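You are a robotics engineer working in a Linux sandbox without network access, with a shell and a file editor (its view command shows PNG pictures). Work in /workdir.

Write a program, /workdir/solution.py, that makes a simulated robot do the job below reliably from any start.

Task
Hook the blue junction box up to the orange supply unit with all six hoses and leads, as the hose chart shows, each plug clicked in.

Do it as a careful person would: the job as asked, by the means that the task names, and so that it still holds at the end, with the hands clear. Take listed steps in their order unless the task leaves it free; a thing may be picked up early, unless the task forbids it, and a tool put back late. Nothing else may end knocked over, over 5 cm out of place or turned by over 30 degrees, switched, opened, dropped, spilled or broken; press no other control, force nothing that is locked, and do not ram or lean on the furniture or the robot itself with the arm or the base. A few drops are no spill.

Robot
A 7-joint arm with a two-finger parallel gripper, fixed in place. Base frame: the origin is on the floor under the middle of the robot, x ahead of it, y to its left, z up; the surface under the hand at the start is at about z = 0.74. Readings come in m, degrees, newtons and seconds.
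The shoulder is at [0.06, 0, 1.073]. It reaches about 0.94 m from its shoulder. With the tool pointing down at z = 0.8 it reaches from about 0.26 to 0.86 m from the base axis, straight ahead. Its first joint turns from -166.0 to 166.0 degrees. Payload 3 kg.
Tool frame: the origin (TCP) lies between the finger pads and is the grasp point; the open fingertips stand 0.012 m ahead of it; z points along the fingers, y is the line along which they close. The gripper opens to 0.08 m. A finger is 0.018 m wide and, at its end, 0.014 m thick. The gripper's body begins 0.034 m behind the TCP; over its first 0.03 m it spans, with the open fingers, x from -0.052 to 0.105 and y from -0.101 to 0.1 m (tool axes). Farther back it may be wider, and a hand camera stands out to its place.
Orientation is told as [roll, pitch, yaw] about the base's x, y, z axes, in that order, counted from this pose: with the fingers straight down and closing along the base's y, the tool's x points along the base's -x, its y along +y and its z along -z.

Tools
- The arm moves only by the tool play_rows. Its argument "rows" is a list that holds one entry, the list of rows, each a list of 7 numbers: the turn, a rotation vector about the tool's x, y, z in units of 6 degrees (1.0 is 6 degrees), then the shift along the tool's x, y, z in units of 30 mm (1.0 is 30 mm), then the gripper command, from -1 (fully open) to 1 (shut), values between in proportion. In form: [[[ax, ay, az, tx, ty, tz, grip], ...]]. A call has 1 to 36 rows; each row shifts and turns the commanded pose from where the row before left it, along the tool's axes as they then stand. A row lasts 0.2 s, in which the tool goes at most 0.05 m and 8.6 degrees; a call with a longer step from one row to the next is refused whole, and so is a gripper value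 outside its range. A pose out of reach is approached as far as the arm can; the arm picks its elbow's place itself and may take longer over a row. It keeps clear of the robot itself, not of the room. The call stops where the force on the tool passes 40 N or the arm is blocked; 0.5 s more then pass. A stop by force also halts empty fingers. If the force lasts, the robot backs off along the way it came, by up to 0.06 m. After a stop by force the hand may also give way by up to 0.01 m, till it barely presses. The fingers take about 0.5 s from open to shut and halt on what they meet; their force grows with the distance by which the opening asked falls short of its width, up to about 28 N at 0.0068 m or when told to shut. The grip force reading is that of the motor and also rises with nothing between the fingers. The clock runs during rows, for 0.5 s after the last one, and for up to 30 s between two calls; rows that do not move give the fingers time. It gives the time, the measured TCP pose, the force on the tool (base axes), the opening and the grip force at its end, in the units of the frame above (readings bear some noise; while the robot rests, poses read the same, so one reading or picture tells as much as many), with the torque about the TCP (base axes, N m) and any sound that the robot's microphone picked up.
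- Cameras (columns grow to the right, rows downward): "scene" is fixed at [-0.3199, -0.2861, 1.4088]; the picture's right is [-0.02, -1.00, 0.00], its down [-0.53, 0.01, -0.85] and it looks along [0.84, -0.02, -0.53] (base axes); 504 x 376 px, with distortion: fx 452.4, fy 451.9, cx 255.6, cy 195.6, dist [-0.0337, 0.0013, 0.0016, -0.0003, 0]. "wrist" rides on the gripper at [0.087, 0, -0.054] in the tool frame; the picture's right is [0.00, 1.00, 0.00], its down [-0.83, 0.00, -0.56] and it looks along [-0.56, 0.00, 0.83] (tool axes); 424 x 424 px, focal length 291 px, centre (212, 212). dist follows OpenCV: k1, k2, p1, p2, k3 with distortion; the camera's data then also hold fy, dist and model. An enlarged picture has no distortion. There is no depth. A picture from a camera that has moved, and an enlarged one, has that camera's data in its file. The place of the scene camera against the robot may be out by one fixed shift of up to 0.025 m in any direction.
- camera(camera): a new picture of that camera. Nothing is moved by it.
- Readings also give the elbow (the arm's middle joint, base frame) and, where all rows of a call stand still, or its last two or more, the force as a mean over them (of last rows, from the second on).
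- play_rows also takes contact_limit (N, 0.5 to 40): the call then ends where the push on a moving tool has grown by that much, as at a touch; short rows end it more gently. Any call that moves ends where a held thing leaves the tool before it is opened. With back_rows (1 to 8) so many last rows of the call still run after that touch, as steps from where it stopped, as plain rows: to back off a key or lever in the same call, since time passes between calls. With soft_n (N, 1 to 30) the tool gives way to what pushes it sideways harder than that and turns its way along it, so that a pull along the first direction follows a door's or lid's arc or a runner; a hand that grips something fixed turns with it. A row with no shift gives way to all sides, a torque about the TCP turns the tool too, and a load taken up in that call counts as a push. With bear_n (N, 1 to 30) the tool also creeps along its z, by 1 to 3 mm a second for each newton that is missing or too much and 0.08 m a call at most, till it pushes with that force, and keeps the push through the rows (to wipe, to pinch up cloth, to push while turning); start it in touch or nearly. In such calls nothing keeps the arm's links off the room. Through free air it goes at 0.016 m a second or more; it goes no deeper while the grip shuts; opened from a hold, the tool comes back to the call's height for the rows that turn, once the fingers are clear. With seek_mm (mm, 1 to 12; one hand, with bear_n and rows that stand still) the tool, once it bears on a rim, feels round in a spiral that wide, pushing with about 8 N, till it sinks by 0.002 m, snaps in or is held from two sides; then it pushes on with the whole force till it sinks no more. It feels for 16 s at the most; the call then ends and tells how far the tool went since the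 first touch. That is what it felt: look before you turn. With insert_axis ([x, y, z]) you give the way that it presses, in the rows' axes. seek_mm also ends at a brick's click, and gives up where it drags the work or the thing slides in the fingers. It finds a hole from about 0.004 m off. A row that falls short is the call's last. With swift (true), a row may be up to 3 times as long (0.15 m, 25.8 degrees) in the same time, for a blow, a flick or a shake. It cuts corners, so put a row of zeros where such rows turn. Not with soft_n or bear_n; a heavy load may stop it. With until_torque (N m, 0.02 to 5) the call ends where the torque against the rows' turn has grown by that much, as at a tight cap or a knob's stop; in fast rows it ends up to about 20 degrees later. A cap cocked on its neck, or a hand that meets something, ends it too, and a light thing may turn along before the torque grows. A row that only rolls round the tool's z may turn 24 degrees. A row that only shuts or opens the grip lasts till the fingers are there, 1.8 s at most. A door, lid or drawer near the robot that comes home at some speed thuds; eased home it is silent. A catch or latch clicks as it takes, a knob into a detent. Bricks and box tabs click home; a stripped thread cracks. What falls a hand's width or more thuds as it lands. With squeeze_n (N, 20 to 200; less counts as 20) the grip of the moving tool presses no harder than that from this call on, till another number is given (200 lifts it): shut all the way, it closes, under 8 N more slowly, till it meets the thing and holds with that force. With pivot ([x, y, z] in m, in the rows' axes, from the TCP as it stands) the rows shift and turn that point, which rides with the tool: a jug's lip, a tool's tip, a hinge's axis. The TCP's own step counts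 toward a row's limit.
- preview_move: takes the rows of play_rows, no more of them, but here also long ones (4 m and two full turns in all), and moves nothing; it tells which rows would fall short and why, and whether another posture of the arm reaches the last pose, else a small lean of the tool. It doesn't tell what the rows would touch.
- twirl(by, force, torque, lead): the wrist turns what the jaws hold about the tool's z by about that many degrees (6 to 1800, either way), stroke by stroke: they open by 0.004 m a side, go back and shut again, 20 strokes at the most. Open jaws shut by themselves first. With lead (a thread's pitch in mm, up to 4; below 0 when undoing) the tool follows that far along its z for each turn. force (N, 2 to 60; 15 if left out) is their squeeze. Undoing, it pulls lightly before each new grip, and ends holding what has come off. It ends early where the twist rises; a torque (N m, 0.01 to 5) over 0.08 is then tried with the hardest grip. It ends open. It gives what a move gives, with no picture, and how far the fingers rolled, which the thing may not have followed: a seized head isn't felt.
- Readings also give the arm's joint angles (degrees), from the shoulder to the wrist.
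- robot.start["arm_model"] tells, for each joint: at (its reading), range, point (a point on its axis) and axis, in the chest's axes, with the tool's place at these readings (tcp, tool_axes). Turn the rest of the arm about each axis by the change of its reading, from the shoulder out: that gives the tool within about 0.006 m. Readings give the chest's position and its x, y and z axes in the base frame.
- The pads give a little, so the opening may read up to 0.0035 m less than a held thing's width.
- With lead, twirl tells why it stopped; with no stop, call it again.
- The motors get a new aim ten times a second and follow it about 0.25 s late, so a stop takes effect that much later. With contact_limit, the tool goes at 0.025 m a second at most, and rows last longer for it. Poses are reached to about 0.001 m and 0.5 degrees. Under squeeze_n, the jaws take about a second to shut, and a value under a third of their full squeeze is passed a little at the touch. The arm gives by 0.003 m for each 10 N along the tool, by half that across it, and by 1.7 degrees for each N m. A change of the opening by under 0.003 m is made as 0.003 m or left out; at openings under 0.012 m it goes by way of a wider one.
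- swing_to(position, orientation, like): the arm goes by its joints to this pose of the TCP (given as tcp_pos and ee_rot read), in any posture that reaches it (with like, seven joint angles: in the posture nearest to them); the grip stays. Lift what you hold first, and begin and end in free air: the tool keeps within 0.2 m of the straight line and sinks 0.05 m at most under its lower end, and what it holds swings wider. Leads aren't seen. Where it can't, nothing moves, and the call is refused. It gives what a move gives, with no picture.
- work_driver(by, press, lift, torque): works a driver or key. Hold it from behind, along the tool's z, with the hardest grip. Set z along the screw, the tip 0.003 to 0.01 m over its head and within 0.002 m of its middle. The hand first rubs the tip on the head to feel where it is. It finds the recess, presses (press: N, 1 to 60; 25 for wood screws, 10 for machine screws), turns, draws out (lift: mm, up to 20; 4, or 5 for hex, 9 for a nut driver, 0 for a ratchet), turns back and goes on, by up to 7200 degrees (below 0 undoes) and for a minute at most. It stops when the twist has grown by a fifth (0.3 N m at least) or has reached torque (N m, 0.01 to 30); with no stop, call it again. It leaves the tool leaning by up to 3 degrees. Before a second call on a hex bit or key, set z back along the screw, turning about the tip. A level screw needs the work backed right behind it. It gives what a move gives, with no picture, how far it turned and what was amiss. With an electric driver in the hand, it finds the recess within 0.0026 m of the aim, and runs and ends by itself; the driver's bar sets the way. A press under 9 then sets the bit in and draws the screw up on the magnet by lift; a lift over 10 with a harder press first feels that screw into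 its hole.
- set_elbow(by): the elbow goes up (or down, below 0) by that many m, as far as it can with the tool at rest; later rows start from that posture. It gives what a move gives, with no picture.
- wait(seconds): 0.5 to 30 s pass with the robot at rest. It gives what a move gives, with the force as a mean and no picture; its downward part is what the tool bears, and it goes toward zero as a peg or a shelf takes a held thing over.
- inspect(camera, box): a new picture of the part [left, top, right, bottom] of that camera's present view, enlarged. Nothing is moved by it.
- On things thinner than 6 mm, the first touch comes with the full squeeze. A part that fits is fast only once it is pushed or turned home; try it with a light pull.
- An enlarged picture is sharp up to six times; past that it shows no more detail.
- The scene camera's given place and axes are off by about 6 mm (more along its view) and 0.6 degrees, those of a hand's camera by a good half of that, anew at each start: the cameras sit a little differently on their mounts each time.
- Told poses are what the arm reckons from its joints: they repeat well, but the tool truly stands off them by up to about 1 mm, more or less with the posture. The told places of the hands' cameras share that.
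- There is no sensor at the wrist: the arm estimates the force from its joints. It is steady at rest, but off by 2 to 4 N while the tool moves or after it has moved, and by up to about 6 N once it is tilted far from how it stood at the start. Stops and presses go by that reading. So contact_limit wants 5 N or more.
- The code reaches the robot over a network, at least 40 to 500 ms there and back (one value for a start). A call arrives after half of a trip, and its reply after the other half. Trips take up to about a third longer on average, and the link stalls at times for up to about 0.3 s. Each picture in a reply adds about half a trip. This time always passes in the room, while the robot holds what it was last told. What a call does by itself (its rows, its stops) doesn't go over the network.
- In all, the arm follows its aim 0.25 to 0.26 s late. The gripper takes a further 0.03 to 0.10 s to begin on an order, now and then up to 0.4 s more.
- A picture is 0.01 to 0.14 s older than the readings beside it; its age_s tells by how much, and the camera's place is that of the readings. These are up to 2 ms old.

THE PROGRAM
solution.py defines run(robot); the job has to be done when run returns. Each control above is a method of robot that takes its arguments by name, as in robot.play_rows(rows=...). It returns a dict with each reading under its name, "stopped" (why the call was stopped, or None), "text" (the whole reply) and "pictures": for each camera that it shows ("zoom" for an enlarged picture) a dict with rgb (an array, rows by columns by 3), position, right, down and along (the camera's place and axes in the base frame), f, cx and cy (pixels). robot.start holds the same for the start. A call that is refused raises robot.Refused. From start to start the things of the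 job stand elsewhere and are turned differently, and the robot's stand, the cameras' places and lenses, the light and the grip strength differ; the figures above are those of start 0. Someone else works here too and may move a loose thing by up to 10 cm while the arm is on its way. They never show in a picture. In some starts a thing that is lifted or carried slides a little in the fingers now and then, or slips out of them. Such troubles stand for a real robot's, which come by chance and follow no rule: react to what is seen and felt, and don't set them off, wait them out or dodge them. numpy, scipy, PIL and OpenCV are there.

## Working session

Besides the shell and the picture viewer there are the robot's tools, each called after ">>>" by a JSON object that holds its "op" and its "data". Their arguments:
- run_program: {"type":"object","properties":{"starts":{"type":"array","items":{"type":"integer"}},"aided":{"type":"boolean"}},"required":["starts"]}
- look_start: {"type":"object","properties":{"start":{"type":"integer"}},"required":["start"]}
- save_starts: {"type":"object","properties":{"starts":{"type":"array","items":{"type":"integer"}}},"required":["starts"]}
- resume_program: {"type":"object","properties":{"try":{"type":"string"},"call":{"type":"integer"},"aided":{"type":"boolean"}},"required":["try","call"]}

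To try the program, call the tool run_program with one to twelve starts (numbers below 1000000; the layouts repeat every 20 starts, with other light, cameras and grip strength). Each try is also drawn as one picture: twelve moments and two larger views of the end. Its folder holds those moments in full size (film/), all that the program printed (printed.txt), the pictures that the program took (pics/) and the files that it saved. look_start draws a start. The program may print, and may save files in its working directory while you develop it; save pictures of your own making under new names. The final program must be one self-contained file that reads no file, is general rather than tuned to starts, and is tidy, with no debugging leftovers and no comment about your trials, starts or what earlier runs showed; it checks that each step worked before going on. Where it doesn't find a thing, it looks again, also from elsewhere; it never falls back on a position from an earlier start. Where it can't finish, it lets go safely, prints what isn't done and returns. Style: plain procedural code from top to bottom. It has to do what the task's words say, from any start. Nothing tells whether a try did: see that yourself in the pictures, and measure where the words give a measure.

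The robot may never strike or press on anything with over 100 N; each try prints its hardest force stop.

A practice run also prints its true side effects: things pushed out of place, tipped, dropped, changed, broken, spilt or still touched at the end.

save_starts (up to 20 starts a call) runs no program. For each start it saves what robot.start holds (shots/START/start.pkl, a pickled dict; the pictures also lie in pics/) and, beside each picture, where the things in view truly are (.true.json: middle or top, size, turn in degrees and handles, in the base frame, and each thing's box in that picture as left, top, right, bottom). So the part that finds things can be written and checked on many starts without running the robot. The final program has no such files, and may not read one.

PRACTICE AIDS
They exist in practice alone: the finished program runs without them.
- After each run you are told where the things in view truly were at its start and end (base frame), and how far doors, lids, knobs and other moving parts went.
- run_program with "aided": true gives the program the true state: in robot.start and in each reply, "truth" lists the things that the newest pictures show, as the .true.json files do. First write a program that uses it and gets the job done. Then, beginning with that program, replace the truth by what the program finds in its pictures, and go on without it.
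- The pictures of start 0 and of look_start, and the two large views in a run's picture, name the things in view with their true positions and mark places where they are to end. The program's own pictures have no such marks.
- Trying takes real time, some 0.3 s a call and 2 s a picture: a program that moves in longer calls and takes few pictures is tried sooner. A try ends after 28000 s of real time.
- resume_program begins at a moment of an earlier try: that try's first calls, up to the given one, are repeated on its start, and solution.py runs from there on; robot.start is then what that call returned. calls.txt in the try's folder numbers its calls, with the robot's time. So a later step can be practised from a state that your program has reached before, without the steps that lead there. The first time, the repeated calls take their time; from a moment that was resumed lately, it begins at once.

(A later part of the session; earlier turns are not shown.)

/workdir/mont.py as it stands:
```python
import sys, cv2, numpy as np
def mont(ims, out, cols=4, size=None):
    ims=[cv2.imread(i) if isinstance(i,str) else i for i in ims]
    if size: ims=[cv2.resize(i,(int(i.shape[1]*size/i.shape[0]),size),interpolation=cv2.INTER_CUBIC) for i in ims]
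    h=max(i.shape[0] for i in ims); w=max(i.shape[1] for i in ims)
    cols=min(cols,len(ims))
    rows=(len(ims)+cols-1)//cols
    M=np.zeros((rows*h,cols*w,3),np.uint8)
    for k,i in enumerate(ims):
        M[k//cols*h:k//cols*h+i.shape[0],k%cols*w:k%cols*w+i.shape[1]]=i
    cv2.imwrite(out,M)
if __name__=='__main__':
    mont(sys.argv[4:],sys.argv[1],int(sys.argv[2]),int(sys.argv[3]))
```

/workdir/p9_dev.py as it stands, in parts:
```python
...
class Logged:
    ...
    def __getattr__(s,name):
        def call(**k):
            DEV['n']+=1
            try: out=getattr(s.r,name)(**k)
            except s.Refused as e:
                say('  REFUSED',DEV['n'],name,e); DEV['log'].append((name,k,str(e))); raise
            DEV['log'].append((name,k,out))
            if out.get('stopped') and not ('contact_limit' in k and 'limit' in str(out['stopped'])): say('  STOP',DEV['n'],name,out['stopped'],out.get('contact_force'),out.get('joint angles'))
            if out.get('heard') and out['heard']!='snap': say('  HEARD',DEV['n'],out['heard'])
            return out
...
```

View /workdir/v/m.png

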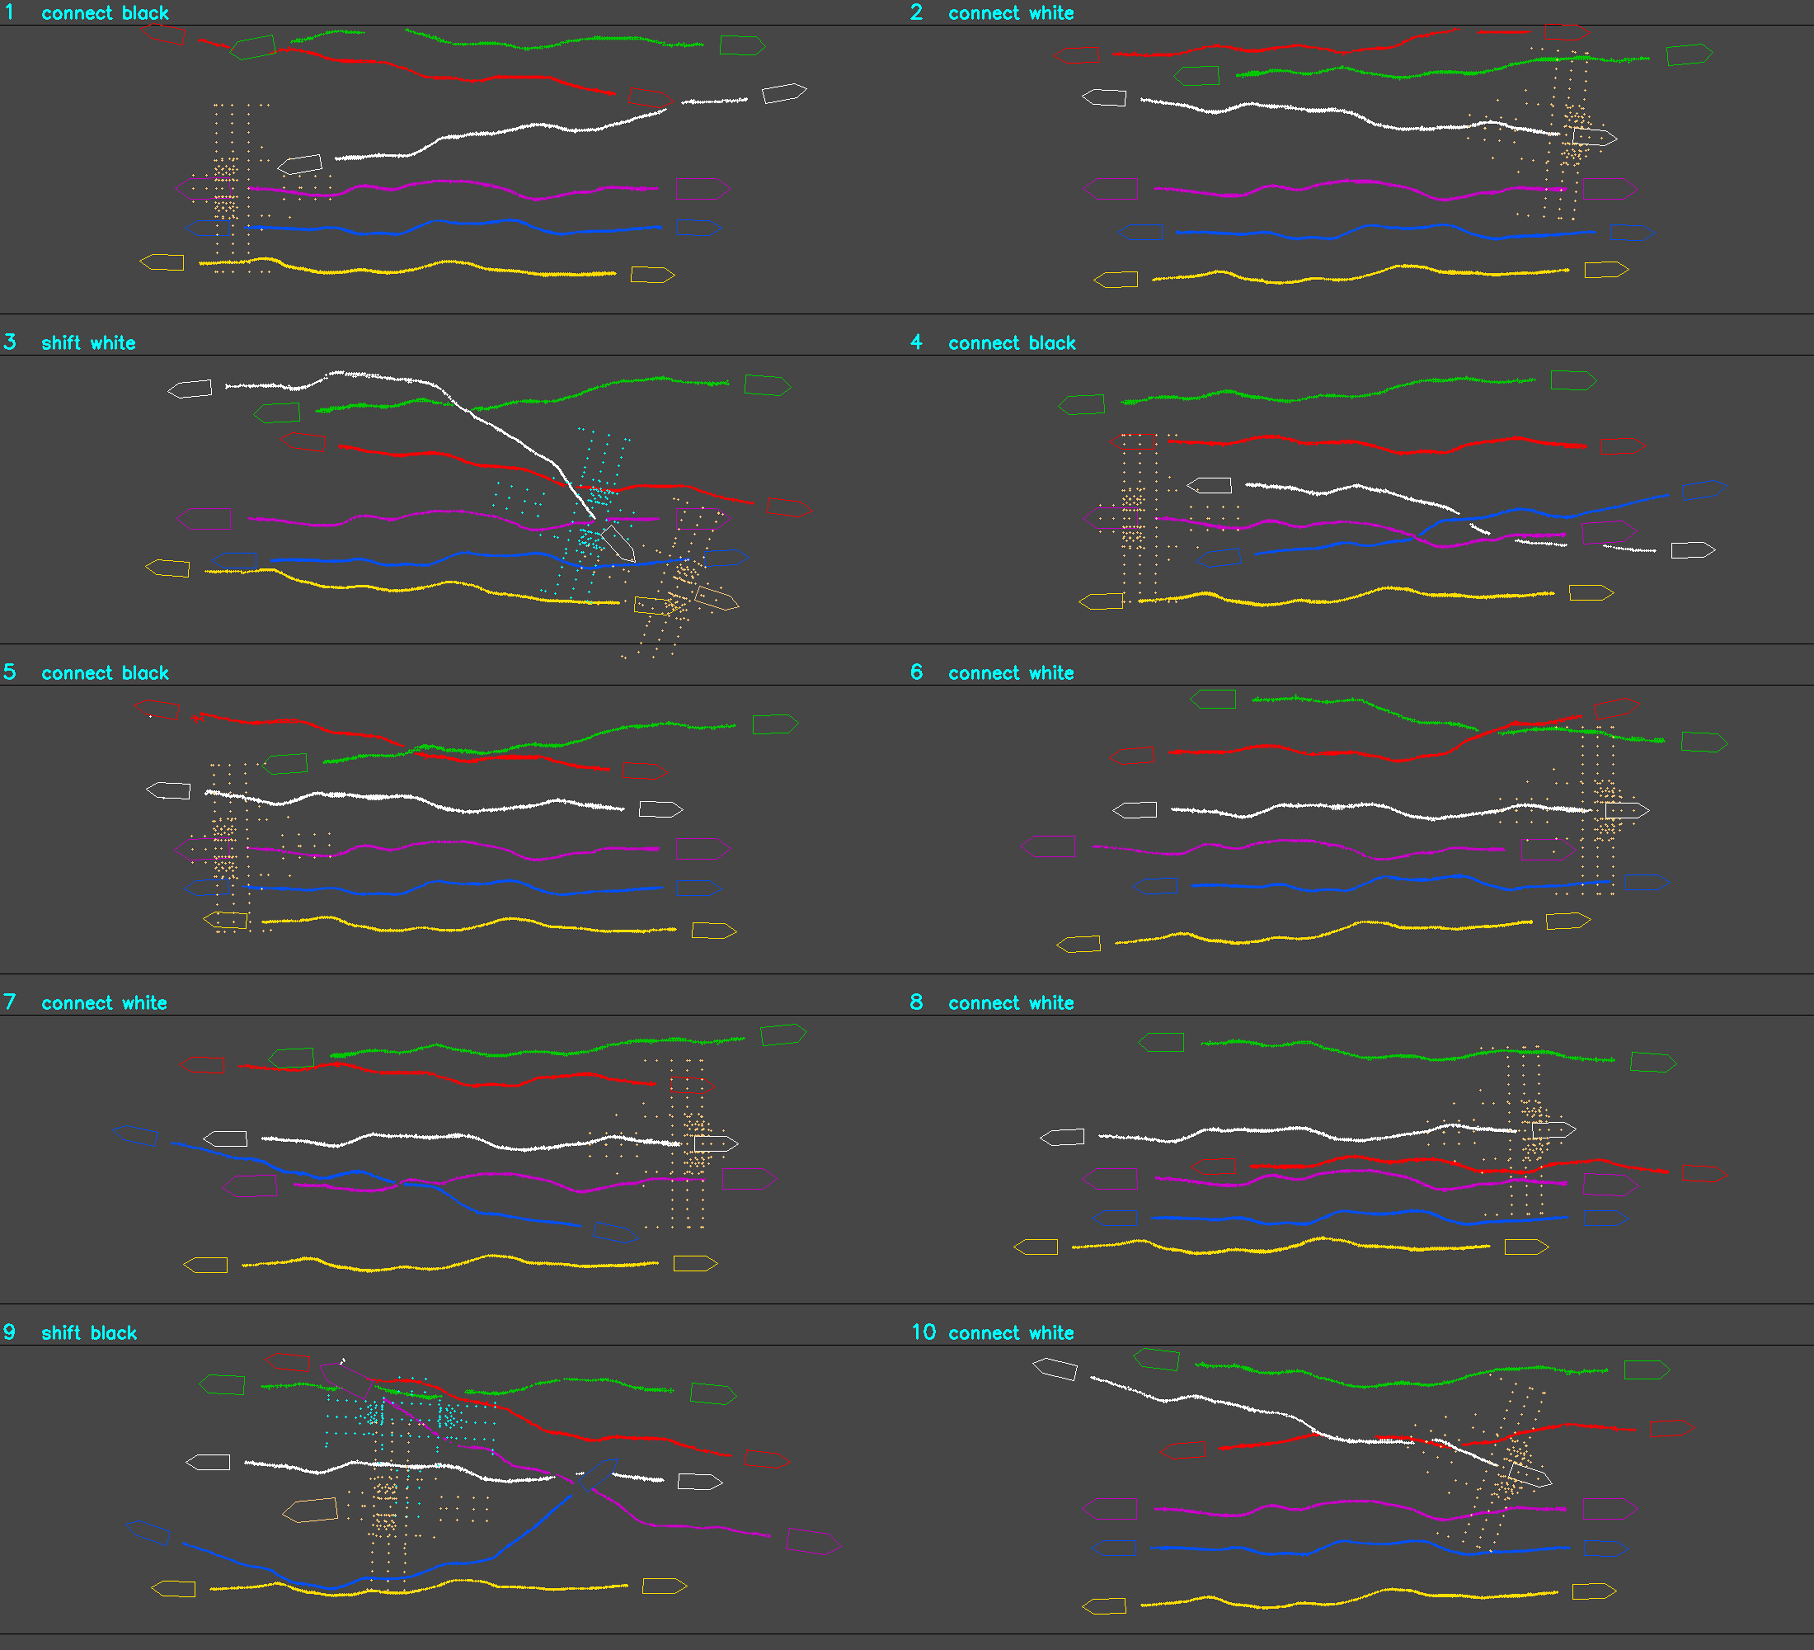

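>>> {"op": "run_program", "data": {"starts": [20,2,3,5,27,12,15,18], "aided": true}}

```text
start 20: the program ran to its end; ended at 1925 s after 995 calls; force stops 0; side effects: hk red lead is still touched; picture: runs/014_start20/film.png
truly, at the start (base frame, m): white air hose middle [0.481, -0.281, 0.744]; white plug middle [0.655, -0.047, 0.748], turned -37.0 degrees; white plug middle [0.308, -0.515, 0.748], turned -37.0 degrees; yellow gas hose middle [0.477, -0.045, 0.744]; yellow plug middle [0.689, 0.155, 0.748], turned -46.0 degrees; yellow plug middle [0.267, -0.246, 0.748], turned -46.0 degrees; green control lead middle [0.596, -0.318, 0.746]; green plug middle [0.795, -0.107, 0.756], turned -32.0 degrees; green plug middle [0.386, -0.52, 0.75], turned -45.0 degrees; blue water hose middle [0.473, -0.119, 0.744]; blue plug middle [0.679, 0.087, 0.748], turned -45.0 degrees; blue plug middle [0.267, -0.326, 0.748], turned -45.0 degrees; red water hose middle [0.651, -0.217, 0.744]; red plug middle [0.883, -0.04, 0.748], turned -56.0 degrees; red plug middle [0.42, -0.396, 0.748], turned -52.0 degrees; black welding lead middle [0.506, -0.152, 0.745]
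truly, at the end (base frame, m): white air hose middle [0.649, -0.133, 0.775]; white plug middle [0.555, -0.358, 0.794], turned 45.0 degrees; yellow gas hose middle [0.618, -0.108, 0.773]; green control lead middle [0.553, -0.208, 0.781]; green plug middle [0.475, -0.434, 0.795], turned -140.0 degrees; blue water hose middle [0.551, -0.185, 0.777]; blue plug middle [0.516, -0.398, 0.795], turned 46.0 degrees; red water hose middle [0.385, -0.267, 0.778]; red plug middle [0.575, -0.106, 0.75], turned -86.0 degrees; red plug middle [0.397, -0.517, 0.795], turned 45.0 degrees; black welding lead middle [0.474, -0.259, 0.776]; black plug middle [0.434, -0.474, 0.795], turned 46.0 degrees
seated 11
real 1257 steps 32 {'seek': 11, 'shift': 6, 'rake': 15, 'NO WAY': 4}

start 2: the program ran to its end; ended at 1995 s after 1016 calls; force stops 0; side effects: none; picture: runs/014_start2/film.png
truly, at the start (base frame, m): white air hose middle [0.554, 0.263, 0.744]; white plug middle [0.578, 0.553, 0.748], turned -5.0 degrees; white plug middle [0.53, -0.027, 0.748], turned -5.0 degrees; yellow gas hose middle [0.362, 0.249, 0.744]; yellow plug middle [0.356, 0.54, 0.748], turned 1.0 degrees; yellow plug middle [0.368, -0.042, 0.748], turned 1.0 degrees; green control lead middle [0.613, 0.15, 0.744]; green plug middle [0.604, 0.442, 0.75], turned 1.0 degrees; green plug middle [0.629, -0.142, 0.75], turned 6.0 degrees; blue water hose middle [0.413, 0.218, 0.744]; blue plug middle [0.414, 0.51, 0.748], turned 0.0 degrees; blue plug middle [0.414, -0.073, 0.748], turned 0.0 degrees; red water hose middle [0.641, 0.297, 0.744]; red plug middle [0.629, 0.588, 0.748], turned 0.0 degrees; red plug middle [0.656, 0.006, 0.748], turned 2.0 degrees; black welding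 lead middle [0.465, 0.25, 0.745]
truly, at the end (base frame, m): white air hose middle [0.554, 0.363, 0.771]; white plug middle [0.646, 0.584, 0.795], turned -85.0 degrees; white plug middle [0.646, 0.14, 0.795], turned 90.0 degrees; yellow gas hose middle [0.515, 0.364, 0.77]; yellow plug middle [0.646, 0.529, 0.794], turned -87.0 degrees; yellow plug middle [0.646, 0.196, 0.795], turned 90.0 degrees; green control lead middle [0.506, 0.19, 0.754]; green plug middle [0.612, 0.416, 0.75], turned -47.0 degrees; green plug middle [0.643, 0.027, 0.794], turned 93.0 degrees; blue water hose middle [0.515, 0.25, 0.774]; blue plug middle [0.646, 0.417, 0.795], turned -90.0 degrees; blue plug middle [0.646, 0.083, 0.795], turned 92.0 degrees; red water hose middle [0.553, 0.139, 0.771]; red plug middle [0.646, 0.36, 0.794], turned -88.0 degrees; red plug middle [0.646, -0.085, 0.795], turned -92.0 degrees; black welding lead middle [0.506, 0.136, 0.77]
seated 11
real 1374 steps 31 {'seek': 12, 'rake': 11, 'shift': 7, 'NO WAY': 14, 'FAILED': 1}

start 3: the program ran to its end; ended at 996 s after 643 calls; force stops 3, the hardest at 64 N; side effects: hk blue a on the floor; hk blue b on the floor; picture: runs/014_start3/film.png
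truly, at the start (base frame, m): white air hose middle [0.641, 0.134, 0.747]; white plug middle [0.674, 0.412, 0.748], turned 4.0 degrees; white plug middle [0.489, -0.098, 0.75], turned -57.0 degrees; yellow gas hose middle [0.433, 0.151, 0.744]; yellow plug middle [0.456, 0.441, 0.748], turned -4.0 degrees; yellow plug middle [0.411, -0.139, 0.748], turned -4.0 degrees; green control lead middle [0.665, 0.016, 0.744]; green plug middle [0.645, 0.307, 0.75], turned 3.0 degrees; green plug middle [0.678, -0.275, 0.75], turned -2.0 degrees; blue water hose middle [0.466, 0.066, 0.744]; blue plug middle [0.466, 0.358, 0.748], turned 0.0 degrees; blue plug middle [0.469, -0.225, 0.748], turned 3.0 degrees; red water hose middle [0.57, -0.013, 0.744]; red plug middle [0.609, 0.276, 0.748], turned -8.0 degrees; red plug middle [0.53, -0.301, 0.748], turned -8.0 degrees; black welding lead middle [0.515, 0.1, 0.745]
truly, at the end (base frame, m): white air hose middle [0.603, 0.214, 0.772]; white plug middle [0.696, 0.434, 0.795], turned -86.0 degrees; white plug middle [0.696, -0.01, 0.795], turned 90.0 degrees; yellow gas hose middle [0.521, 0.27, 0.769]; yellow plug middle [0.692, 0.379, 0.794], turned -86.0 degrees; yellow plug middle [0.613, 0.088, 0.758], turned 7.0 degrees; green control lead middle [0.598, 0.1, 0.772]; green plug middle [0.693, 0.322, 0.795], turned -88.0 degrees; green plug middle [0.693, -0.122, 0.795], turned 90.0 degrees; blue water hose middle [0.389, 0.446, 0.009]; blue plug middle [0.38, 0.687, 0.008], turned 38.0 degrees; red water hose middle [0.6, -0.009, 0.779]; red plug middle [0.696, 0.21, 0.795], turned -89.0 degrees; red plug middle [0.696, -0.234, 0.795], turned -92.0 degrees; black welding lead middle [0.43, 0.127, 0.718]; black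 plug middle [0.692, 0.154, 0.795], turned -88.0 degrees
seated 9
real 876 steps 20 {'shift': 10, 'seek': 8, 'NO WAY': 1}

start 5: the program ran to its end; ended at 1102 s after 611 calls; force stops 0; side effects: none; picture: runs/014_start5/film.png
truly, at the start (base frame, m): white air hose middle [0.569, 0.039, 0.744]; white plug middle [0.607, 0.325, 0.748], turned 0.0 degrees; white plug middle [0.528, -0.247, 0.748], turned 1.0 degrees; yellow gas hose middle [0.471, 0.167, 0.744]; yellow plug middle [0.466, 0.458, 0.748], turned 1.0 degrees; yellow plug middle [0.476, -0.124, 0.748], turned 1.0 degrees; green control lead middle [0.72, 0.19, 0.744]; green plug middle [0.704, 0.482, 0.75], turned 3.0 degrees; green plug middle [0.735, -0.101, 0.75], turned 3.0 degrees; blue water hose middle [0.557, 0.027, 0.745]; blue plug middle [0.518, 0.315, 0.748], turned 8.0 degrees; blue plug middle [0.6, -0.261, 0.748], turned 9.0 degrees; red water hose middle [0.657, 0.129, 0.744]; red plug middle [0.659, 0.42, 0.748], turned -1.0 degrees; red plug middle [0.653, -0.163, 0.748], turned -1.0 degrees; black welding lead middle [0.552, 0.15, 0.748]
truly, at the end (base frame, m): white air hose middle [0.649, 0.263, 0.782]; white plug middle [0.746, 0.484, 0.795], turned -87.0 degrees; yellow gas hose middle [0.615, 0.261, 0.773]; yellow plug middle [0.746, 0.429, 0.795], turned -90.0 degrees; green control lead middle [0.651, 0.15, 0.77]; green plug middle [0.743, 0.373, 0.795], turned -89.0 degrees; green plug middle [0.743, -0.073, 0.795], turned 90.0 degrees; blue water hose middle [0.618, 0.15, 0.765]; blue plug middle [0.746, 0.317, 0.794], turned -87.0 degrees; blue plug middle [0.746, -0.017, 0.795], turned 92.0 degrees; red water hose middle [0.652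, 0.039, 0.775]; red plug middle [0.746, -0.185, 0.795], turned 90.0 degrees; black welding lead middle [0.607, 0.038, 0.767]; black plug middle [0.742, -0.129, 0.795], turned 91.0 degrees
seated 12
real 860 steps 19 {'seek': 11, 'rake': 1, 'shift': 5}

start 27: the program ran to its end; ended at 1190 s after 587 calls; force stops 0; side effects: none; picture: runs/014_start27/film.png
truly, at the start (base frame, m): white air hose middle [0.574, 0.296, 0.744]; white plug middle [0.583, 0.587, 0.748], turned -2.0 degrees; white plug middle [0.565, 0.005, 0.748], turned -2.0 degrees; yellow gas hose middle [0.423, 0.231, 0.744]; yellow plug middle [0.429, 0.522, 0.748], turned -1.0 degrees; yellow plug middle [0.417, -0.06, 0.748], turned -1.0 degrees; green control lead middle [0.646, 0.157, 0.746]; green plug middle [0.62, 0.449, 0.75], turned 3.0 degrees; green plug middle [0.668, -0.133, 0.75], turned 3.0 degrees; blue water hose middle [0.469, 0.25, 0.744]; blue plug middle [0.469, 0.542, 0.748], turned 0.0 degrees; blue plug middle [0.469, -0.042, 0.748], turned 0.0 degrees; red water hose middle [0.645, 0.313, 0.744]; red plug middle [0.681, 0.603, 0.748], turned -5.0 degrees; red plug middle [0.612, 0.024, 0.748], turned -3.0 degrees; black welding lead middle [0.515, 0.25, 0.745]
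truly, at the end (base frame, m): white air hose middle [0.602, 0.363, 0.776]; white plug middle [0.696, 0.584, 0.795], turned -88.0 degrees; white plug middle [0.696, 0.14, 0.795], turned 90.0 degrees; yellow gas hose middle [0.565, 0.36, 0.769]; yellow plug middle [0.696, 0.529, 0.795], turned -90.0 degrees; yellow plug middle [0.696, 0.195, 0.794], turned 93.0 degrees; green control lead middle [0.598, 0.248, 0.773]; green plug middle [0.693, 0.472, 0.795], turned -89.0 degrees; green plug middle [0.693, 0.028, 0.795], turned 88.0 degrees; blue water hose middle [0.566, 0.249, 0.771]; blue plug middle [0.696, 0.417, 0.795], turned -89.0 degrees; blue plug middle [0.696, 0.083, 0.795], turned 90.0 degrees; red water hose middle [0.604, 0.141, 0.77]; red plug middle [0.696, 0.36, 0.795], turned -87.0 degrees; red plug middle [0.696, -0.084, 0.795], turned -92.0 degrees; black welding lead middle [0.558, 0.138, 0.765]
seated 12
real 911 steps 18 {'seek': 13, 'shift': 5}

start 12: the program ran to its end; ended at 1286 s after 625 calls; force stops 1, the hardest at 47 N; side effects: none; picture: runs/014_start12/film.png
truly, at the start (base frame, m): white air hose middle [0.571, 0.213, 0.744]; white plug middle [0.567, 0.504, 0.748], turned 1.0 degrees; white plug middle [0.576, -0.078, 0.748], turned 1.0 degrees; yellow gas hose middle [0.434, 0.246, 0.744]; yellow plug middle [0.434, 0.537, 0.748], turned 0.0 degrees; yellow plug middle [0.434, -0.045, 0.748], turned 0.0 degrees; green control lead middle [0.67, 0.093, 0.744]; green plug middle [0.682, 0.385, 0.75], turned -2.0 degrees; green plug middle [0.657, -0.199, 0.75], turned -2.0 degrees; blue water hose middle [0.469, 0.15, 0.744]; blue plug middle [0.469, 0.442, 0.748], turned 0.0 degrees;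 blue plug middle [0.469, -0.142, 0.748], turned 0.0 degrees; red water hose middle [0.534, 0.03, 0.744]; red plug middle [0.531, 0.321, 0.748], turned 0.0 degrees; red plug middle [0.523, -0.261, 0.748], turned -3.0 degrees; black welding lead middle [0.515, 0.15, 0.745]
truly, at the end (base frame, m): white air hose middle [0.601, 0.265, 0.77]; white plug middle [0.693, 0.484, 0.795], turned -86.0 degrees; white plug middle [0.695, 0.04, 0.795], turned 90.0 degrees; yellow gas hose middle [0.565, 0.26, 0.771]; yellow plug middle [0.696, 0.429, 0.795], turned -90.0 degrees; yellow plug middle [0.696, 0.095, 0.795], turned 90.0 degrees; green control lead middle [0.6, 0.154, 0.773]; green plug middle [0.692, 0.371, 0.795], turned -87.0 degrees; green plug middle [0.693, -0.072, 0.795], turned -94.0 degrees; blue water hose middle [0.566, 0.151, 0.77]; blue plug middle [0.696, 0.317, 0.795], turned -89.0 degrees; blue plug middle [0.696, -0.017, 0.795], turned 90.0 degrees; red water hose middle [0.601, 0.039, 0.774]; red plug middle [0.696, 0.26, 0.795], turned -87.0 degrees; red plug middle [0.696, -0.184, 0.795], turned 90.0 degrees; black welding lead middle [0.558, 0.038, 0.766]
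seated 12
real 909 steps 19 {'seek': 11, 'shift': 6, 'NO WAY': 2}

start 15: the program ran to its end; ended at 1136 s after 675 calls; force stops 4, the hardest at 56 N; side effects: none; picture: runs/014_start15/film.png
truly, at the start (base frame, m): white air hose middle [0.512, 0.099, 0.744]; white plug middle [0.524, 0.39, 0.748], turned -2.0 degrees; white plug middle [0.501, -0.192, 0.748], turned -2.0 degrees; yellow gas hose middle [0.37, 0.142, 0.744]; yellow plug middle [0.369, 0.433, 0.748], turned -1.0 degrees; yellow plug middle [0.373, -0.149, 0.748], turned 0.0 degrees; green control lead middle [0.614, 0.082, 0.744]; green plug middle [0.618, 0.374, 0.75], turned -3.0 degrees; green plug middle [0.607, -0.209, 0.75], turned -4.0 degrees; blue water hose middle [0.407, 0.185, 0.746]; blue plug middle [0.437, 0.465, 0.748], turned -19.0 degrees; blue plug middle [0.507, -0.073, 0.761], turned 43.0 degrees; red water hose middle [0.581, 0.011, 0.745]; red plug middle [0.645, 0.295, 0.749], turned -7.0 degrees; red plug middle [0.527, -0.275, 0.748], turned -7.0 degrees; black welding lead middle [0.5, -0.045, 0.747]
truly, at the end (base frame, m): white air hose middle [0.549, 0.209, 0.775]; white plug middle [0.644, 0.434, 0.795], turned -85.0 degrees; white plug middle [0.644, -0.01, 0.795], turned 90.0 degrees; yellow gas hose middle [0.514, 0.21, 0.776]; yellow plug middle [0.646, 0.379, 0.795], turned -90.0 degrees; yellow plug middle [0.646, 0.045, 0.795], turned 88.0 degrees; green control lead middle [0.554, 0.095, 0.761]; green plug middle [0.525, 0.38, 0.75], turned 11.0 degrees; green plug middle [0.643, -0.122, 0.795], turned -90.0 degrees; blue water hose middle [0.485, 0.169, 0.764]; blue plug middle [0.646, 0.267, 0.795], turned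 -92.0 degrees; blue plug middle [0.547, 0.0, 0.751], turned -168.0 degrees; red water hose middle [0.554, -0.011, 0.776]; red plug middle [0.645, 0.211, 0.794], turned -86.0 degrees; red plug middle [0.645, -0.234, 0.794], turned 91.0 degrees; black welding lead middle [0.506, -0.011, 0.767]
seated 10
real 964 steps 20 {'shift': 8, 'seek': 10, 'rake': 1, 'NO WAY': 7}

start 18: the program ran to its end; ended at 1491 s after 773 calls; force stops 3, the hardest at 61 N; side effects: none; picture: runs/014_start18/film.png
truly, at the start (base frame, m): white air hose middle [0.349, 0.533, 0.748]; white plug middle [0.192, 0.777, 0.748], turned 31.0 degrees; white plug middle [0.501, 0.288, 0.749], turned 17.0 degrees; yellow gas hose middle [0.243, 0.333, 0.744]; yellow plug middle [0.031, 0.532, 0.748], turned 47.0 degrees; yellow plug middle [0.455, 0.133, 0.748], turned 47.0 degrees; green control lead middle [0.481, 0.48, 0.744]; green plug middle [0.288, 0.699, 0.75], turned 36.0 degrees; green plug middle [0.69, 0.278, 0.75], turned 47.0 degrees; blue water hose middle [0.296, 0.367, 0.744]; blue plug middle [0.09, 0.573, 0.748], turned 45.0 degrees; blue plug middle [0.502, 0.161, 0.748], turned 45.0 degrees; red water hose middle [0.449, 0.404, 0.748]; red plug middle [0.232, 0.598, 0.748], turned 48.0 degrees; red plug middle [0.662, 0.207, 0.748], turned -133.0 degrees; black welding lead middle [0.329, 0.4, 0.745]
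truly, at the end (base frame, m): white air hose middle [0.31, 0.538, 0.773]; white plug middle [0.534, 0.449, 0.795], turned 133.0 degrees; yellow gas hose middle [0.285, 0.515, 0.769]; yellow plug middle [0.496, 0.489, 0.795], turned 135.0 degrees; green control lead middle [0.387, 0.458, 0.77]; green plug middle [0.298, 0.682, 0.795], turned -43.0 degrees; green plug middle [0.611, 0.368, 0.794], turned -51.0 degrees; blue water hose middle [0.38, 0.423, 0.775]; blue plug middle [0.339, 0.645, 0.795], turned -43.0 degrees; blue plug middle [0.575, 0.41, 0.795], turned 136.0 degrees; red water hose middle [0.445, 0.261, 0.754]; red plug middle [0.295, 0.194, 0.609], turned 109.0 degrees; red plug middle [0.691, 0.289, 0.794], turned 138.0 degrees; black welding lead middle [0.435, 0.351, 0.77]; black plug middle [0.415, 0.563, 0.794], turned -41.0 degrees; black plug middle [0.651, 0.328, 0.794], turned 137.0 degrees
seated 11
real 1067 steps 25 {'seek': 10, 'shift': 8, 'rake': 2, 'NO WAY': 3}
```

```bash
cd /workdir && sed -n 1,60p runs/014_start5/notes.txt | cut -c1-220
```

```text
--- step 1 call 30 t 41.4 plugs 12 seated 0
  order black-s 2.8 white-j 2.9 red-s 3.2 yellow-j 3.2 red-j 4.1
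  target supply black [-0.198  0.319  0.013 89.93   0.   ] try 1 trace 58
  close [-0.199  0.32   0.011 90.131  1.187] 0.5345 change [-0.534  0.57  -1.357  0.201  1.187]
  connect black
  down 9.495e-05 [0.5, -0.2, 1.3] 0.0367
  grasp 0.0226 0.037 15 0.0435 [-42.788   0.672   4.573]
  STOP 45 play_rows stopped in row 9: the force on the tool changed by as much as was asked; the commanded pose now lies on the row's line, as far along as the tool got [0.0, -0.7, -0.8] [33.2, 42.0, -14.8, 106.8, 12.3, 
  touch 0.01578 [0.0, -0.7, -0.8] 0.0226 
  STOP 46 play_rows stopped in row 10: it sank and bears again, or is held from two sides; the commanded pose is now the measured one [-0.8, 0.9, 0.1] [32.3, 44.1, -14.9, 102.7, 12.2, 21.0, 12.5]
  seek [ 1.418 -0.391 -1.445] [-0.8, 0.9, 0.1] snap
--- step 2 call 63 t 100.0 plugs 11 seated 1
  order red-s 3.2 yellow-j 3.2 white-j 3.4 green-j 4.3 red-j 4.3
  target supply red [-0.105  0.289  0.009 90.174  0.   ] try 1 trace 58
  close [-0.105  0.289  0.008 89.525  0.522] 0.5772 change [ 0.159 -0.551 -0.751 -0.649  0.522]
  connect red
  down -0.0009666 [0.4, 0.0, 1.7] 0.0302
  grasp 0.0158 0.03 23 0.035 [-34.484  -0.301   6.393]
  STOP 78 play_rows stopped in row 9: the force on the tool changed by as much as was asked; the commanded pose now lies on the row's line, as far along as the tool got [0.4, -1.1, -0.2] [46.3, 47.9, -23.7, 103.1, 22.5, 
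  touch 0.01148 [0.4, -1.1, -0.2] 0.0158 
  STOP 79 play_rows stopped in row 10: it sank and bears again, or is held from two sides; the commanded pose is now the measured one [-0.4, -1.0, -0.6] [45.1, 49.3, -23.8, 99.5, 21.8, 15.8, 12.3]
  seek [ 1.721 -0.192 -0.665] [-0.4, -1.0, -0.6] snap
--- step 3 call 96 t 159.9 plugs 10 seated 2
  order green-j 2.7 green-s 3.0 yellow-j 3.2 red-j 3.2 white-j 3.4
  target junction green [ -0.031  -0.275   0.011 268.944   0.   ] try 1 trace 58
  close [ -0.028  -0.274   0.01  273.132   0.438] 0.506 change [ 2.624  0.706 -0.742  4.188  0.438]
  rake green [-0.033 -0.152  0.016]
  down -0.00125 [1.1, -0.7, 0.6] 0.08
  raked [1.6, 0.4, 0.4]
--- step 4 call 122 t 203.7 plugs 10 seated 2
  order green-s 3.0 green-j 3.1 yellow-j 3.2 red-j 3.3 white-j 3.4
  target supply green [-0.062  0.353  0.011 93.486  0.   ] try 1 trace 58
  close [-0.062  0.353  0.009 92.958  0.053] 0.5368 change [-0.16   0.168 -1.786 -0.528  0.053]
  shift green cost=0.958 step=9 p=[-0.055  0.264  0.015] yaw=338.3 skew=58 tilt=25 flip=180 opening=0.06655 to [ -0.159   0.346   0.011 112.414   0.   ] 112.4 -2.665
  down -0.000651 [0.4, 0.1, 1.3] 0.067
  pinch 0.005
--- step 5 call 153 t 254.2 plugs 10 seated 2
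  order green-j 2.9 green-s 3.1 yellow-j 3.2 red-j 3.2 white-j 4.2
  target junction green [ -0.082  -0.252   0.011 252.954   0.   ] try 2 trace 58
  close [ -0.08   -0.252   0.01  255.783   0.931] 0.5266 change [ 2.184  0.353 -0.741  2.829  0.931]
  shift green cost=0.5737 step=7 p=[-0.063 -0.186  0.018] yaw=27 skew=-48 tilt=25 flip=180 opening=0.04988 to [ -0.158  -0.327   0.011 254.474  -0.   ] 247 -2.488
  down -0.0003728 [1.6, -1.2, 0.9] 0.05
  pinch 0.005
--- step 6 call 184 t 306.0 plugs 10 seated 2
  order green-j 3.0 green-s 3.1 blue-j 3.1 yellow-j 3.2 white-j 3.4
  target junction green [ -0.156  -0.327   0.011 251.542   0.   ] try 3 trace 58
  close [ -0.155  -0.327   0.01  251.905  -1.647] 0.5395 change [ 0.3   -0.046 -1.438  0.364 -1.647]
  connect green
  down -3.803e-05 [0.5, 0.3, 2.6] 0.0305
  grasp 0.0196 0.03 20 0.0385 [-40.868  -0.881   4.894]
  STOP 199 play_rows stopped in row 7: the force on the tool changed by as much as was asked; the commanded pose now lies on the row's line, as far along as the tool got [-0.4, 0.3, 0.6] [-19.6, 38.7, 11.1, 115.3, -21.7,
  touch 0.01249 [-0.4, 0.3, 0.6] 0.0195 
  STOP 200 play_rows stopped in row 10: it sank and bears again, or is held from two sides; the commanded pose is now the measured one [-2.7, 0.4, 1.7] [-19.9, 40.1, 11.7, 112.1, -20.8, 10.2, 8.2]
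  seek [-0.186 -0.529 -0.866] [-2.7, 0.4, 1.7] snap
--- step 7 call 217 t 365.2 plugs 9 seated 3
  order green-s 2.2 blue-j 3.1 yellow-j 3.2 red-j 3.2 white-j 3.4
  target supply green [-0.11   0.287  0.011 79.679  0.   ] try 2 trace 58
  close [-0.11   0.287  0.009 80.303  0.108] 0.5271 change [-0.187 -0.02  -1.577  0.624  0.108]
  connect green
  down -0.0004345 [0.3, -0.5, 1.0] 0.0343
```

```bash
cd /workdir && cat > st1.py <<'E'
import sys,glob,re,numpy as np
np.set_printoptions(precision=1,suppress=True,linewidth=200)
num=lambda s:[float(x) for x in re.findall(r'-?\d+\.?\d*(?:e-?\d+)?',s)]
R={};C={}
for f in sorted(glob.glob(f'runs/{sys.argv[1]}_*/notes.txt')):
    for l in open(f):
        w=l.split()
        if w[0]=='target': name,c=w[1:3]
        if w[0]=='close': v=num(l); C.setdefault(c,[]).append(v)
        if w[0]=='touch': t=num(l)[0]*1000; R.setdefault(c,[]).append([t,np.nan,np.nan,np.nan,name=='supply'])
        if w[0] in('seek','push') and 'snap' in l: R[c][-1][1:4]=num(l)[:3]
for c,r in R.items():
    r=np.array(r); print(c,len(r),'touch',np.sort(r[:,0]),'\n   end',np.nanmean(r[:,1:4],0),np.nanstd(r[:,1:4],0),'fail',np.isnan(r[:,1]).sum())
for c,r in C.items():
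    r=np.array(r); ok=r[:,5]>0.4; print(c,len(r),'match*100',np.sort(r[:,5])[:6]*100,np.median(r[:,5]),'z',np.percentile(r[ok,2]*1000,[10,50,90]),'pitch',np.percentile(r[ok,4],[10,50,90]),'chg',np.percentile(abs(r[ok,6:]),90,axis=0))
E
python3 st1.py 014
```

```text
white 16 touch [ 3.9  4.   5.4  5.8  5.9  6.   6.9 10.5 12.2 12.4 12.5 12.6 13.2 13.3 13.3 14.3] 
   end [ 1.1 -0.2  0.9] [1.2 0.7 1.3] fail 0
green 14 touch [ 4.3  5.   5.7  6.3  6.6  9.8  9.9 10.2 11.3 11.3 11.7 12.1 12.5 12.6] 
   end [ 0.4 -0.4  0.9] [0.8 0.7 1.4] fail 0
black 15 touch [ 4.9  5.8  5.8  5.8  6.   8.4 10.2 13.8 14.2 15.3 15.6 15.8 15.8 17.2 17.8] 
   end [ 0.6 -0.2 -0.1] [0.9 0.6 1. ] fail 0
red 14 touch [ 3.9  6.6  9.8 11.4 11.5 11.7 13.1 13.6 14.2 14.2 14.4 14.9 15.4 15.4] 
   end [ 0.8 -0.3  0.4] [1.3 1.  1. ] fail 0
blue 13 touch [ 5.2  5.9  6.1  6.2  6.4 10.9 12.8 12.9 14.2 14.2 15.  15.2 15.2] 
   end [ 1.8 -0.2  0.8] [2.2 0.9 1. ] fail 0
yellow 16 touch [ 5.2  6.4  6.5  7.4  9.2 10.7 11.9 12.  12.5 12.6 12.9 13.1 13.2 13.2 14.  14.1] 
   end [ 0.9 -0.1  0.5] [1.2 1.  1. ] fail 0
white 20 match*100 [48.3 50.5 50.8 51.7 52.8 54.4] 0.55345 z [8.  8.  9.1] pitch [-3.7 -0.5 -0.1] chg [1.  1.4 1.6 1.5 3.2]
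green 66 match*100 [38.3 43.3 43.5 44.4 44.6 44.6] 0.49545 z [10. 11. 12.] pitch [-0.6  0.8  1.4] chg [1.8 0.6 1.8 2.1 2.2]
black 24 match*100 [47.4 48.1 48.4 48.9 49.3 49.5] 0.5223 z [11. 12. 13.] pitch [-0.3  0.8  1.6] chg [0.9 0.9 1.3 0.9 1.6]
red 62 match*100 [17.6 17.7 18.1 18.1 18.8 19.4] 0.52495 z [ 8.  8. 10.] pitch [-1.   0.1  2.1] chg [2.1 0.5 1.6 3.7 4.1]
blue 20 match*100 [45.5 48.4 51.1 53.3 53.3 54.1] 0.5701499999999999 z [ 7.  9. 10.] pitch [-1.1  0.2  0.7] chg [0.9 0.6 1.9 1.6 1.6]
yellow 16 match*100 [53.5 54.7 56.5 57.4 57.9 58.2] 0.58655 z [ 8.  8. 10.] pitch [-0.4  0.1  0.7] chg [0.7 1.  1.4 0.9 0.8]
```

```bash
cd /workdir && cat > tops.sh <<'E'
#!/bin/bash
# tops.sh RUN [first last size cols]
f=$(ls runs/$1/top*.png | sed -n "${2:-1},${3:-12}p"); python3 mont.py v/m.png ${5:-3} ${4:-230} $f
E
sed -i "s/if out.get('stopped') and not ('contact_limit' in k and 'limit' in str(out\['stopped'\])): say('  STOP',DEV\['n'\],name,out\['stopped'\],/if out.get('stopped') and not any(w in str(out['stopped']) for w in ('as was asked','it sank','snap')): say('  STOP',DEV['n'],name,out['stopped'][:110],/" p9_dev.py
cat > nt.sh <<'E'
#!/bin/bash
# nt.sh RUN first last : condensed notes
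awk -v a=${2:-1} -v b=${3:-99} '/^--- step/{s=$3} s>=a&&s<=b' runs/$1/notes.txt | grep -v -e 'as was asked' -e 'it sank' -e '  order' -e '  touch' -e '  grasp' -e '  connect' | sed -e 's/  */ /g' -e 's/change.*//' -e 's/cost=[-0-9.]* //' | cut -c1-200
E
chmod +x nt.sh; ./tops.sh 014_start3 1 21; ./nt.sh 014_start3 | grep -v -e close -e seek -e ' down' -e ' pinch' | head -70
```

```text
--- step 1 call 30 t 37.0 plugs 12 seated 0
 target junction white [ -0.241 -0.211 0.011 222.267 -2.219] try 1 trace 58
 shift white step=6 p=[-0.197 -0.171 0.022] yaw=-103.1 skew=35 tilt=8 flip=0 opening=0.03702 to [ -0.301 -0.333 0.009 252.423 0. ] 237.4 -3.167
--- step 2 call 61 t 87.1 plugs 12 seated 0
 target junction green [ -0.039 -0.397 0.011 266.277 0. ] try 1 trace 58
 shift green step=22 p=[-0.038 -0.179 0.015] yaw=-9.989 skew=65 tilt=25 flip=0 opening=0.08 to [ -0.19 -0.49 0.011 249.207 -0. ] 249.2 -0.6072
--- step 3 call 92 t 136.5 plugs 12 seated 0
 target junction green [ -0.069 -0.494 0.011 288.964 0. ] try 2 trace 58
 push [-0.417 -1.331 2.122] [-3.3, -2.5, 0.2] snap
--- step 4 call 126 t 208.3 plugs 11 seated 1
 target junction white [ -0.311 -0.33 0.009 251.601 0. ] try 2 trace 58
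 push [-1.066 -0.334 0.913] [-4.9, -1.8, -0.3] snap
--- step 5 call 160 t 269.1 plugs 10 seated 2
 target supply white [-0.009 0.236 0.009 68.395 0. ] try 1 trace 58
 shift white step=9 p=[-0.045 0.155 0.016] yaw=10.91 skew=-48 tilt=16 flip=0 opening=0.04988 to [-0.15 0.303 0.009 98.99 0. ] 98.99 -2.441
--- step 6 call 191 t 316.9 plugs 10 seated 2
 target supply white [-0.1 0.294 0.011 63.689 -7.29 ] try 2 trace 58
 push [ 1.291 -0.538 -0.787] [-3.5, -1.1, 1.3] snap
--- step 7 call 224 t 367.5 plugs 9 seated 3
 target supply black [-0.199 0.32 0.013 90.341 0. ] try 1 trace 58
--- step 8 call 257 t 419.0 plugs 8 seated 4
 target supply red [-0.154 0.202 0.009 88.694 0. ] try 1 trace 58
 shift red step=23 p=[-0.159 -0.026 0.014] yaw=52.31 skew=-35 tilt=8 flip=0 opening=0.03702 to [-0.184 0.217 0.009 91.609 0. ] 91.61 -1.328
--- step 9 call 288 t 464.5 plugs 8 seated 4
 target supply red [-0.154 0.215 0.009 83.689 0. ] try 2 trace 58
 shift red step=23 p=[-0.168 -0.013 0.015] yaw=87.18 skew=0 tilt=25 flip=0 opening=0.02 to [-0.208 0.23 0.009 90.048 0. ] 90.05 -1.261
--- step 10 call 319 t 510.6 plugs 8 seated 4
 target junction yellow [ -0.308 -0.259 0.009 263.813 0. ] try 1 trace 58
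--- step 11 call 352 t 563.2 plugs 7 seated 5
 target supply yellow [-0.25 0.389 0.009 77.673 0. ] try 1 trace 58
--- step 12 call 385 t 614.5 plugs 6 seated 6
 target junction black [ -0.209 -0.37 0.013 286.21 0. ] try 1 trace 33
 NO WAY
 target junction red [ -0.178 -0.391 0.009 271.64 0. ] try 1 trace 58
 shift red step=7 p=[-0.18 -0.322 0.016] yaw=-112.2 skew=-20 tilt=8 flip=0 opening=0.02784 to [ -0.158 -0.421 0.009 276.17 0. ] 276.2 -3.746
--- step 13 call 422 t 669.8 plugs 5 seated 6
 target supply red [-0.15 0.198 0.009 84.016 0. ] try 3 trace 58
 shift red step=24 p=[-0.171 -0.038 0.018] yaw=45.21 skew=-48 tilt=8 flip=0 opening=0.04988 to [ -0.314 0.174 0.009 105.034 0. ] 105 -0.7326
--- step 14 call 453 t 714.2 plugs 5 seated 6
 target supply green [ -0.109 0.148 0.01 45.29 -10.682] try 1 trace 58
 shift green step=8 p=[-0.164 0.092 0.03 ] yaw=52.88 skew=0 tilt=8 flip=0 opening=0.014 to [-0.293 0.185 0.011 84.949 0. ] 84.95 -2.467
 STOP 466 play_rows stopped in row 8: the force on the tool passed its limit at 64 N (the readings are from after the stop); the commanded pose is now the measured one [12.7, 1.8, -1.0] [106.2, 63.0, 
 STOP 469 play_rows stopped in row 3: the force on the tool passed its limit at 59 N (the readings are from after the stop); the commanded pose is now the measured one [14.1, 0.7, -8.2] [113.4, 59.3, 
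 STOP 470 play_rows stopped in row 1: the force on the tool passed its limit at 50 N (the readings are from after the stop); the commanded pose is now the measured one [6.9, -0.5, -6.6] [112.4, 60.0, 
 HEARD 471 pop
--- step 15 call 482 t 756.2 plugs 6 seated 6
 target supply green [-0.204 0.189 0.011 73.438 0. ] try 2 trace 21
--- step 16 call 515 t 805.3 plugs 5 seated 7
 target junction black [ -0.225 -0.376 0.013 286.578 0. ] try 2 trace 58
 shift black step=30 p=[-0.261 -0.089 0.015] yaw=2.396 skew=-65 tilt=25 flip=180 opening=0.08 to [ -0.307 -0.363 0.013 274.995 -0. ] 275 1.327
 HEARD 528 thud, thud
--- step 17 call 546 t 850.9 plugs 2 seated 7
 target supply red [-0.146 0.129 0.009 73.151 0. ] try 4 trace 58
 shift red step=18 p=[-0.205 -0.039 0.02 ] yaw=67.32 skew=0 tilt=8 flip=0 opening=0.02 to [-0.191 0.18 0.009 78.65 0. ] 78.65 -1.851
--- step 18 call 577 t 895.3 plugs 2 seated 7
 target junction red [ -0.15 -0.427 0.009 285.539 0. ] try 2 trace 58
--- step 19 call 610 t 946.9 plugs 1 seated 8
 target supply red [-0.153 0.147 0.009 71.903 0. ] try 5 trace 58
--- step 20 call 643 t 996.0 plugs 0 seated 9
```

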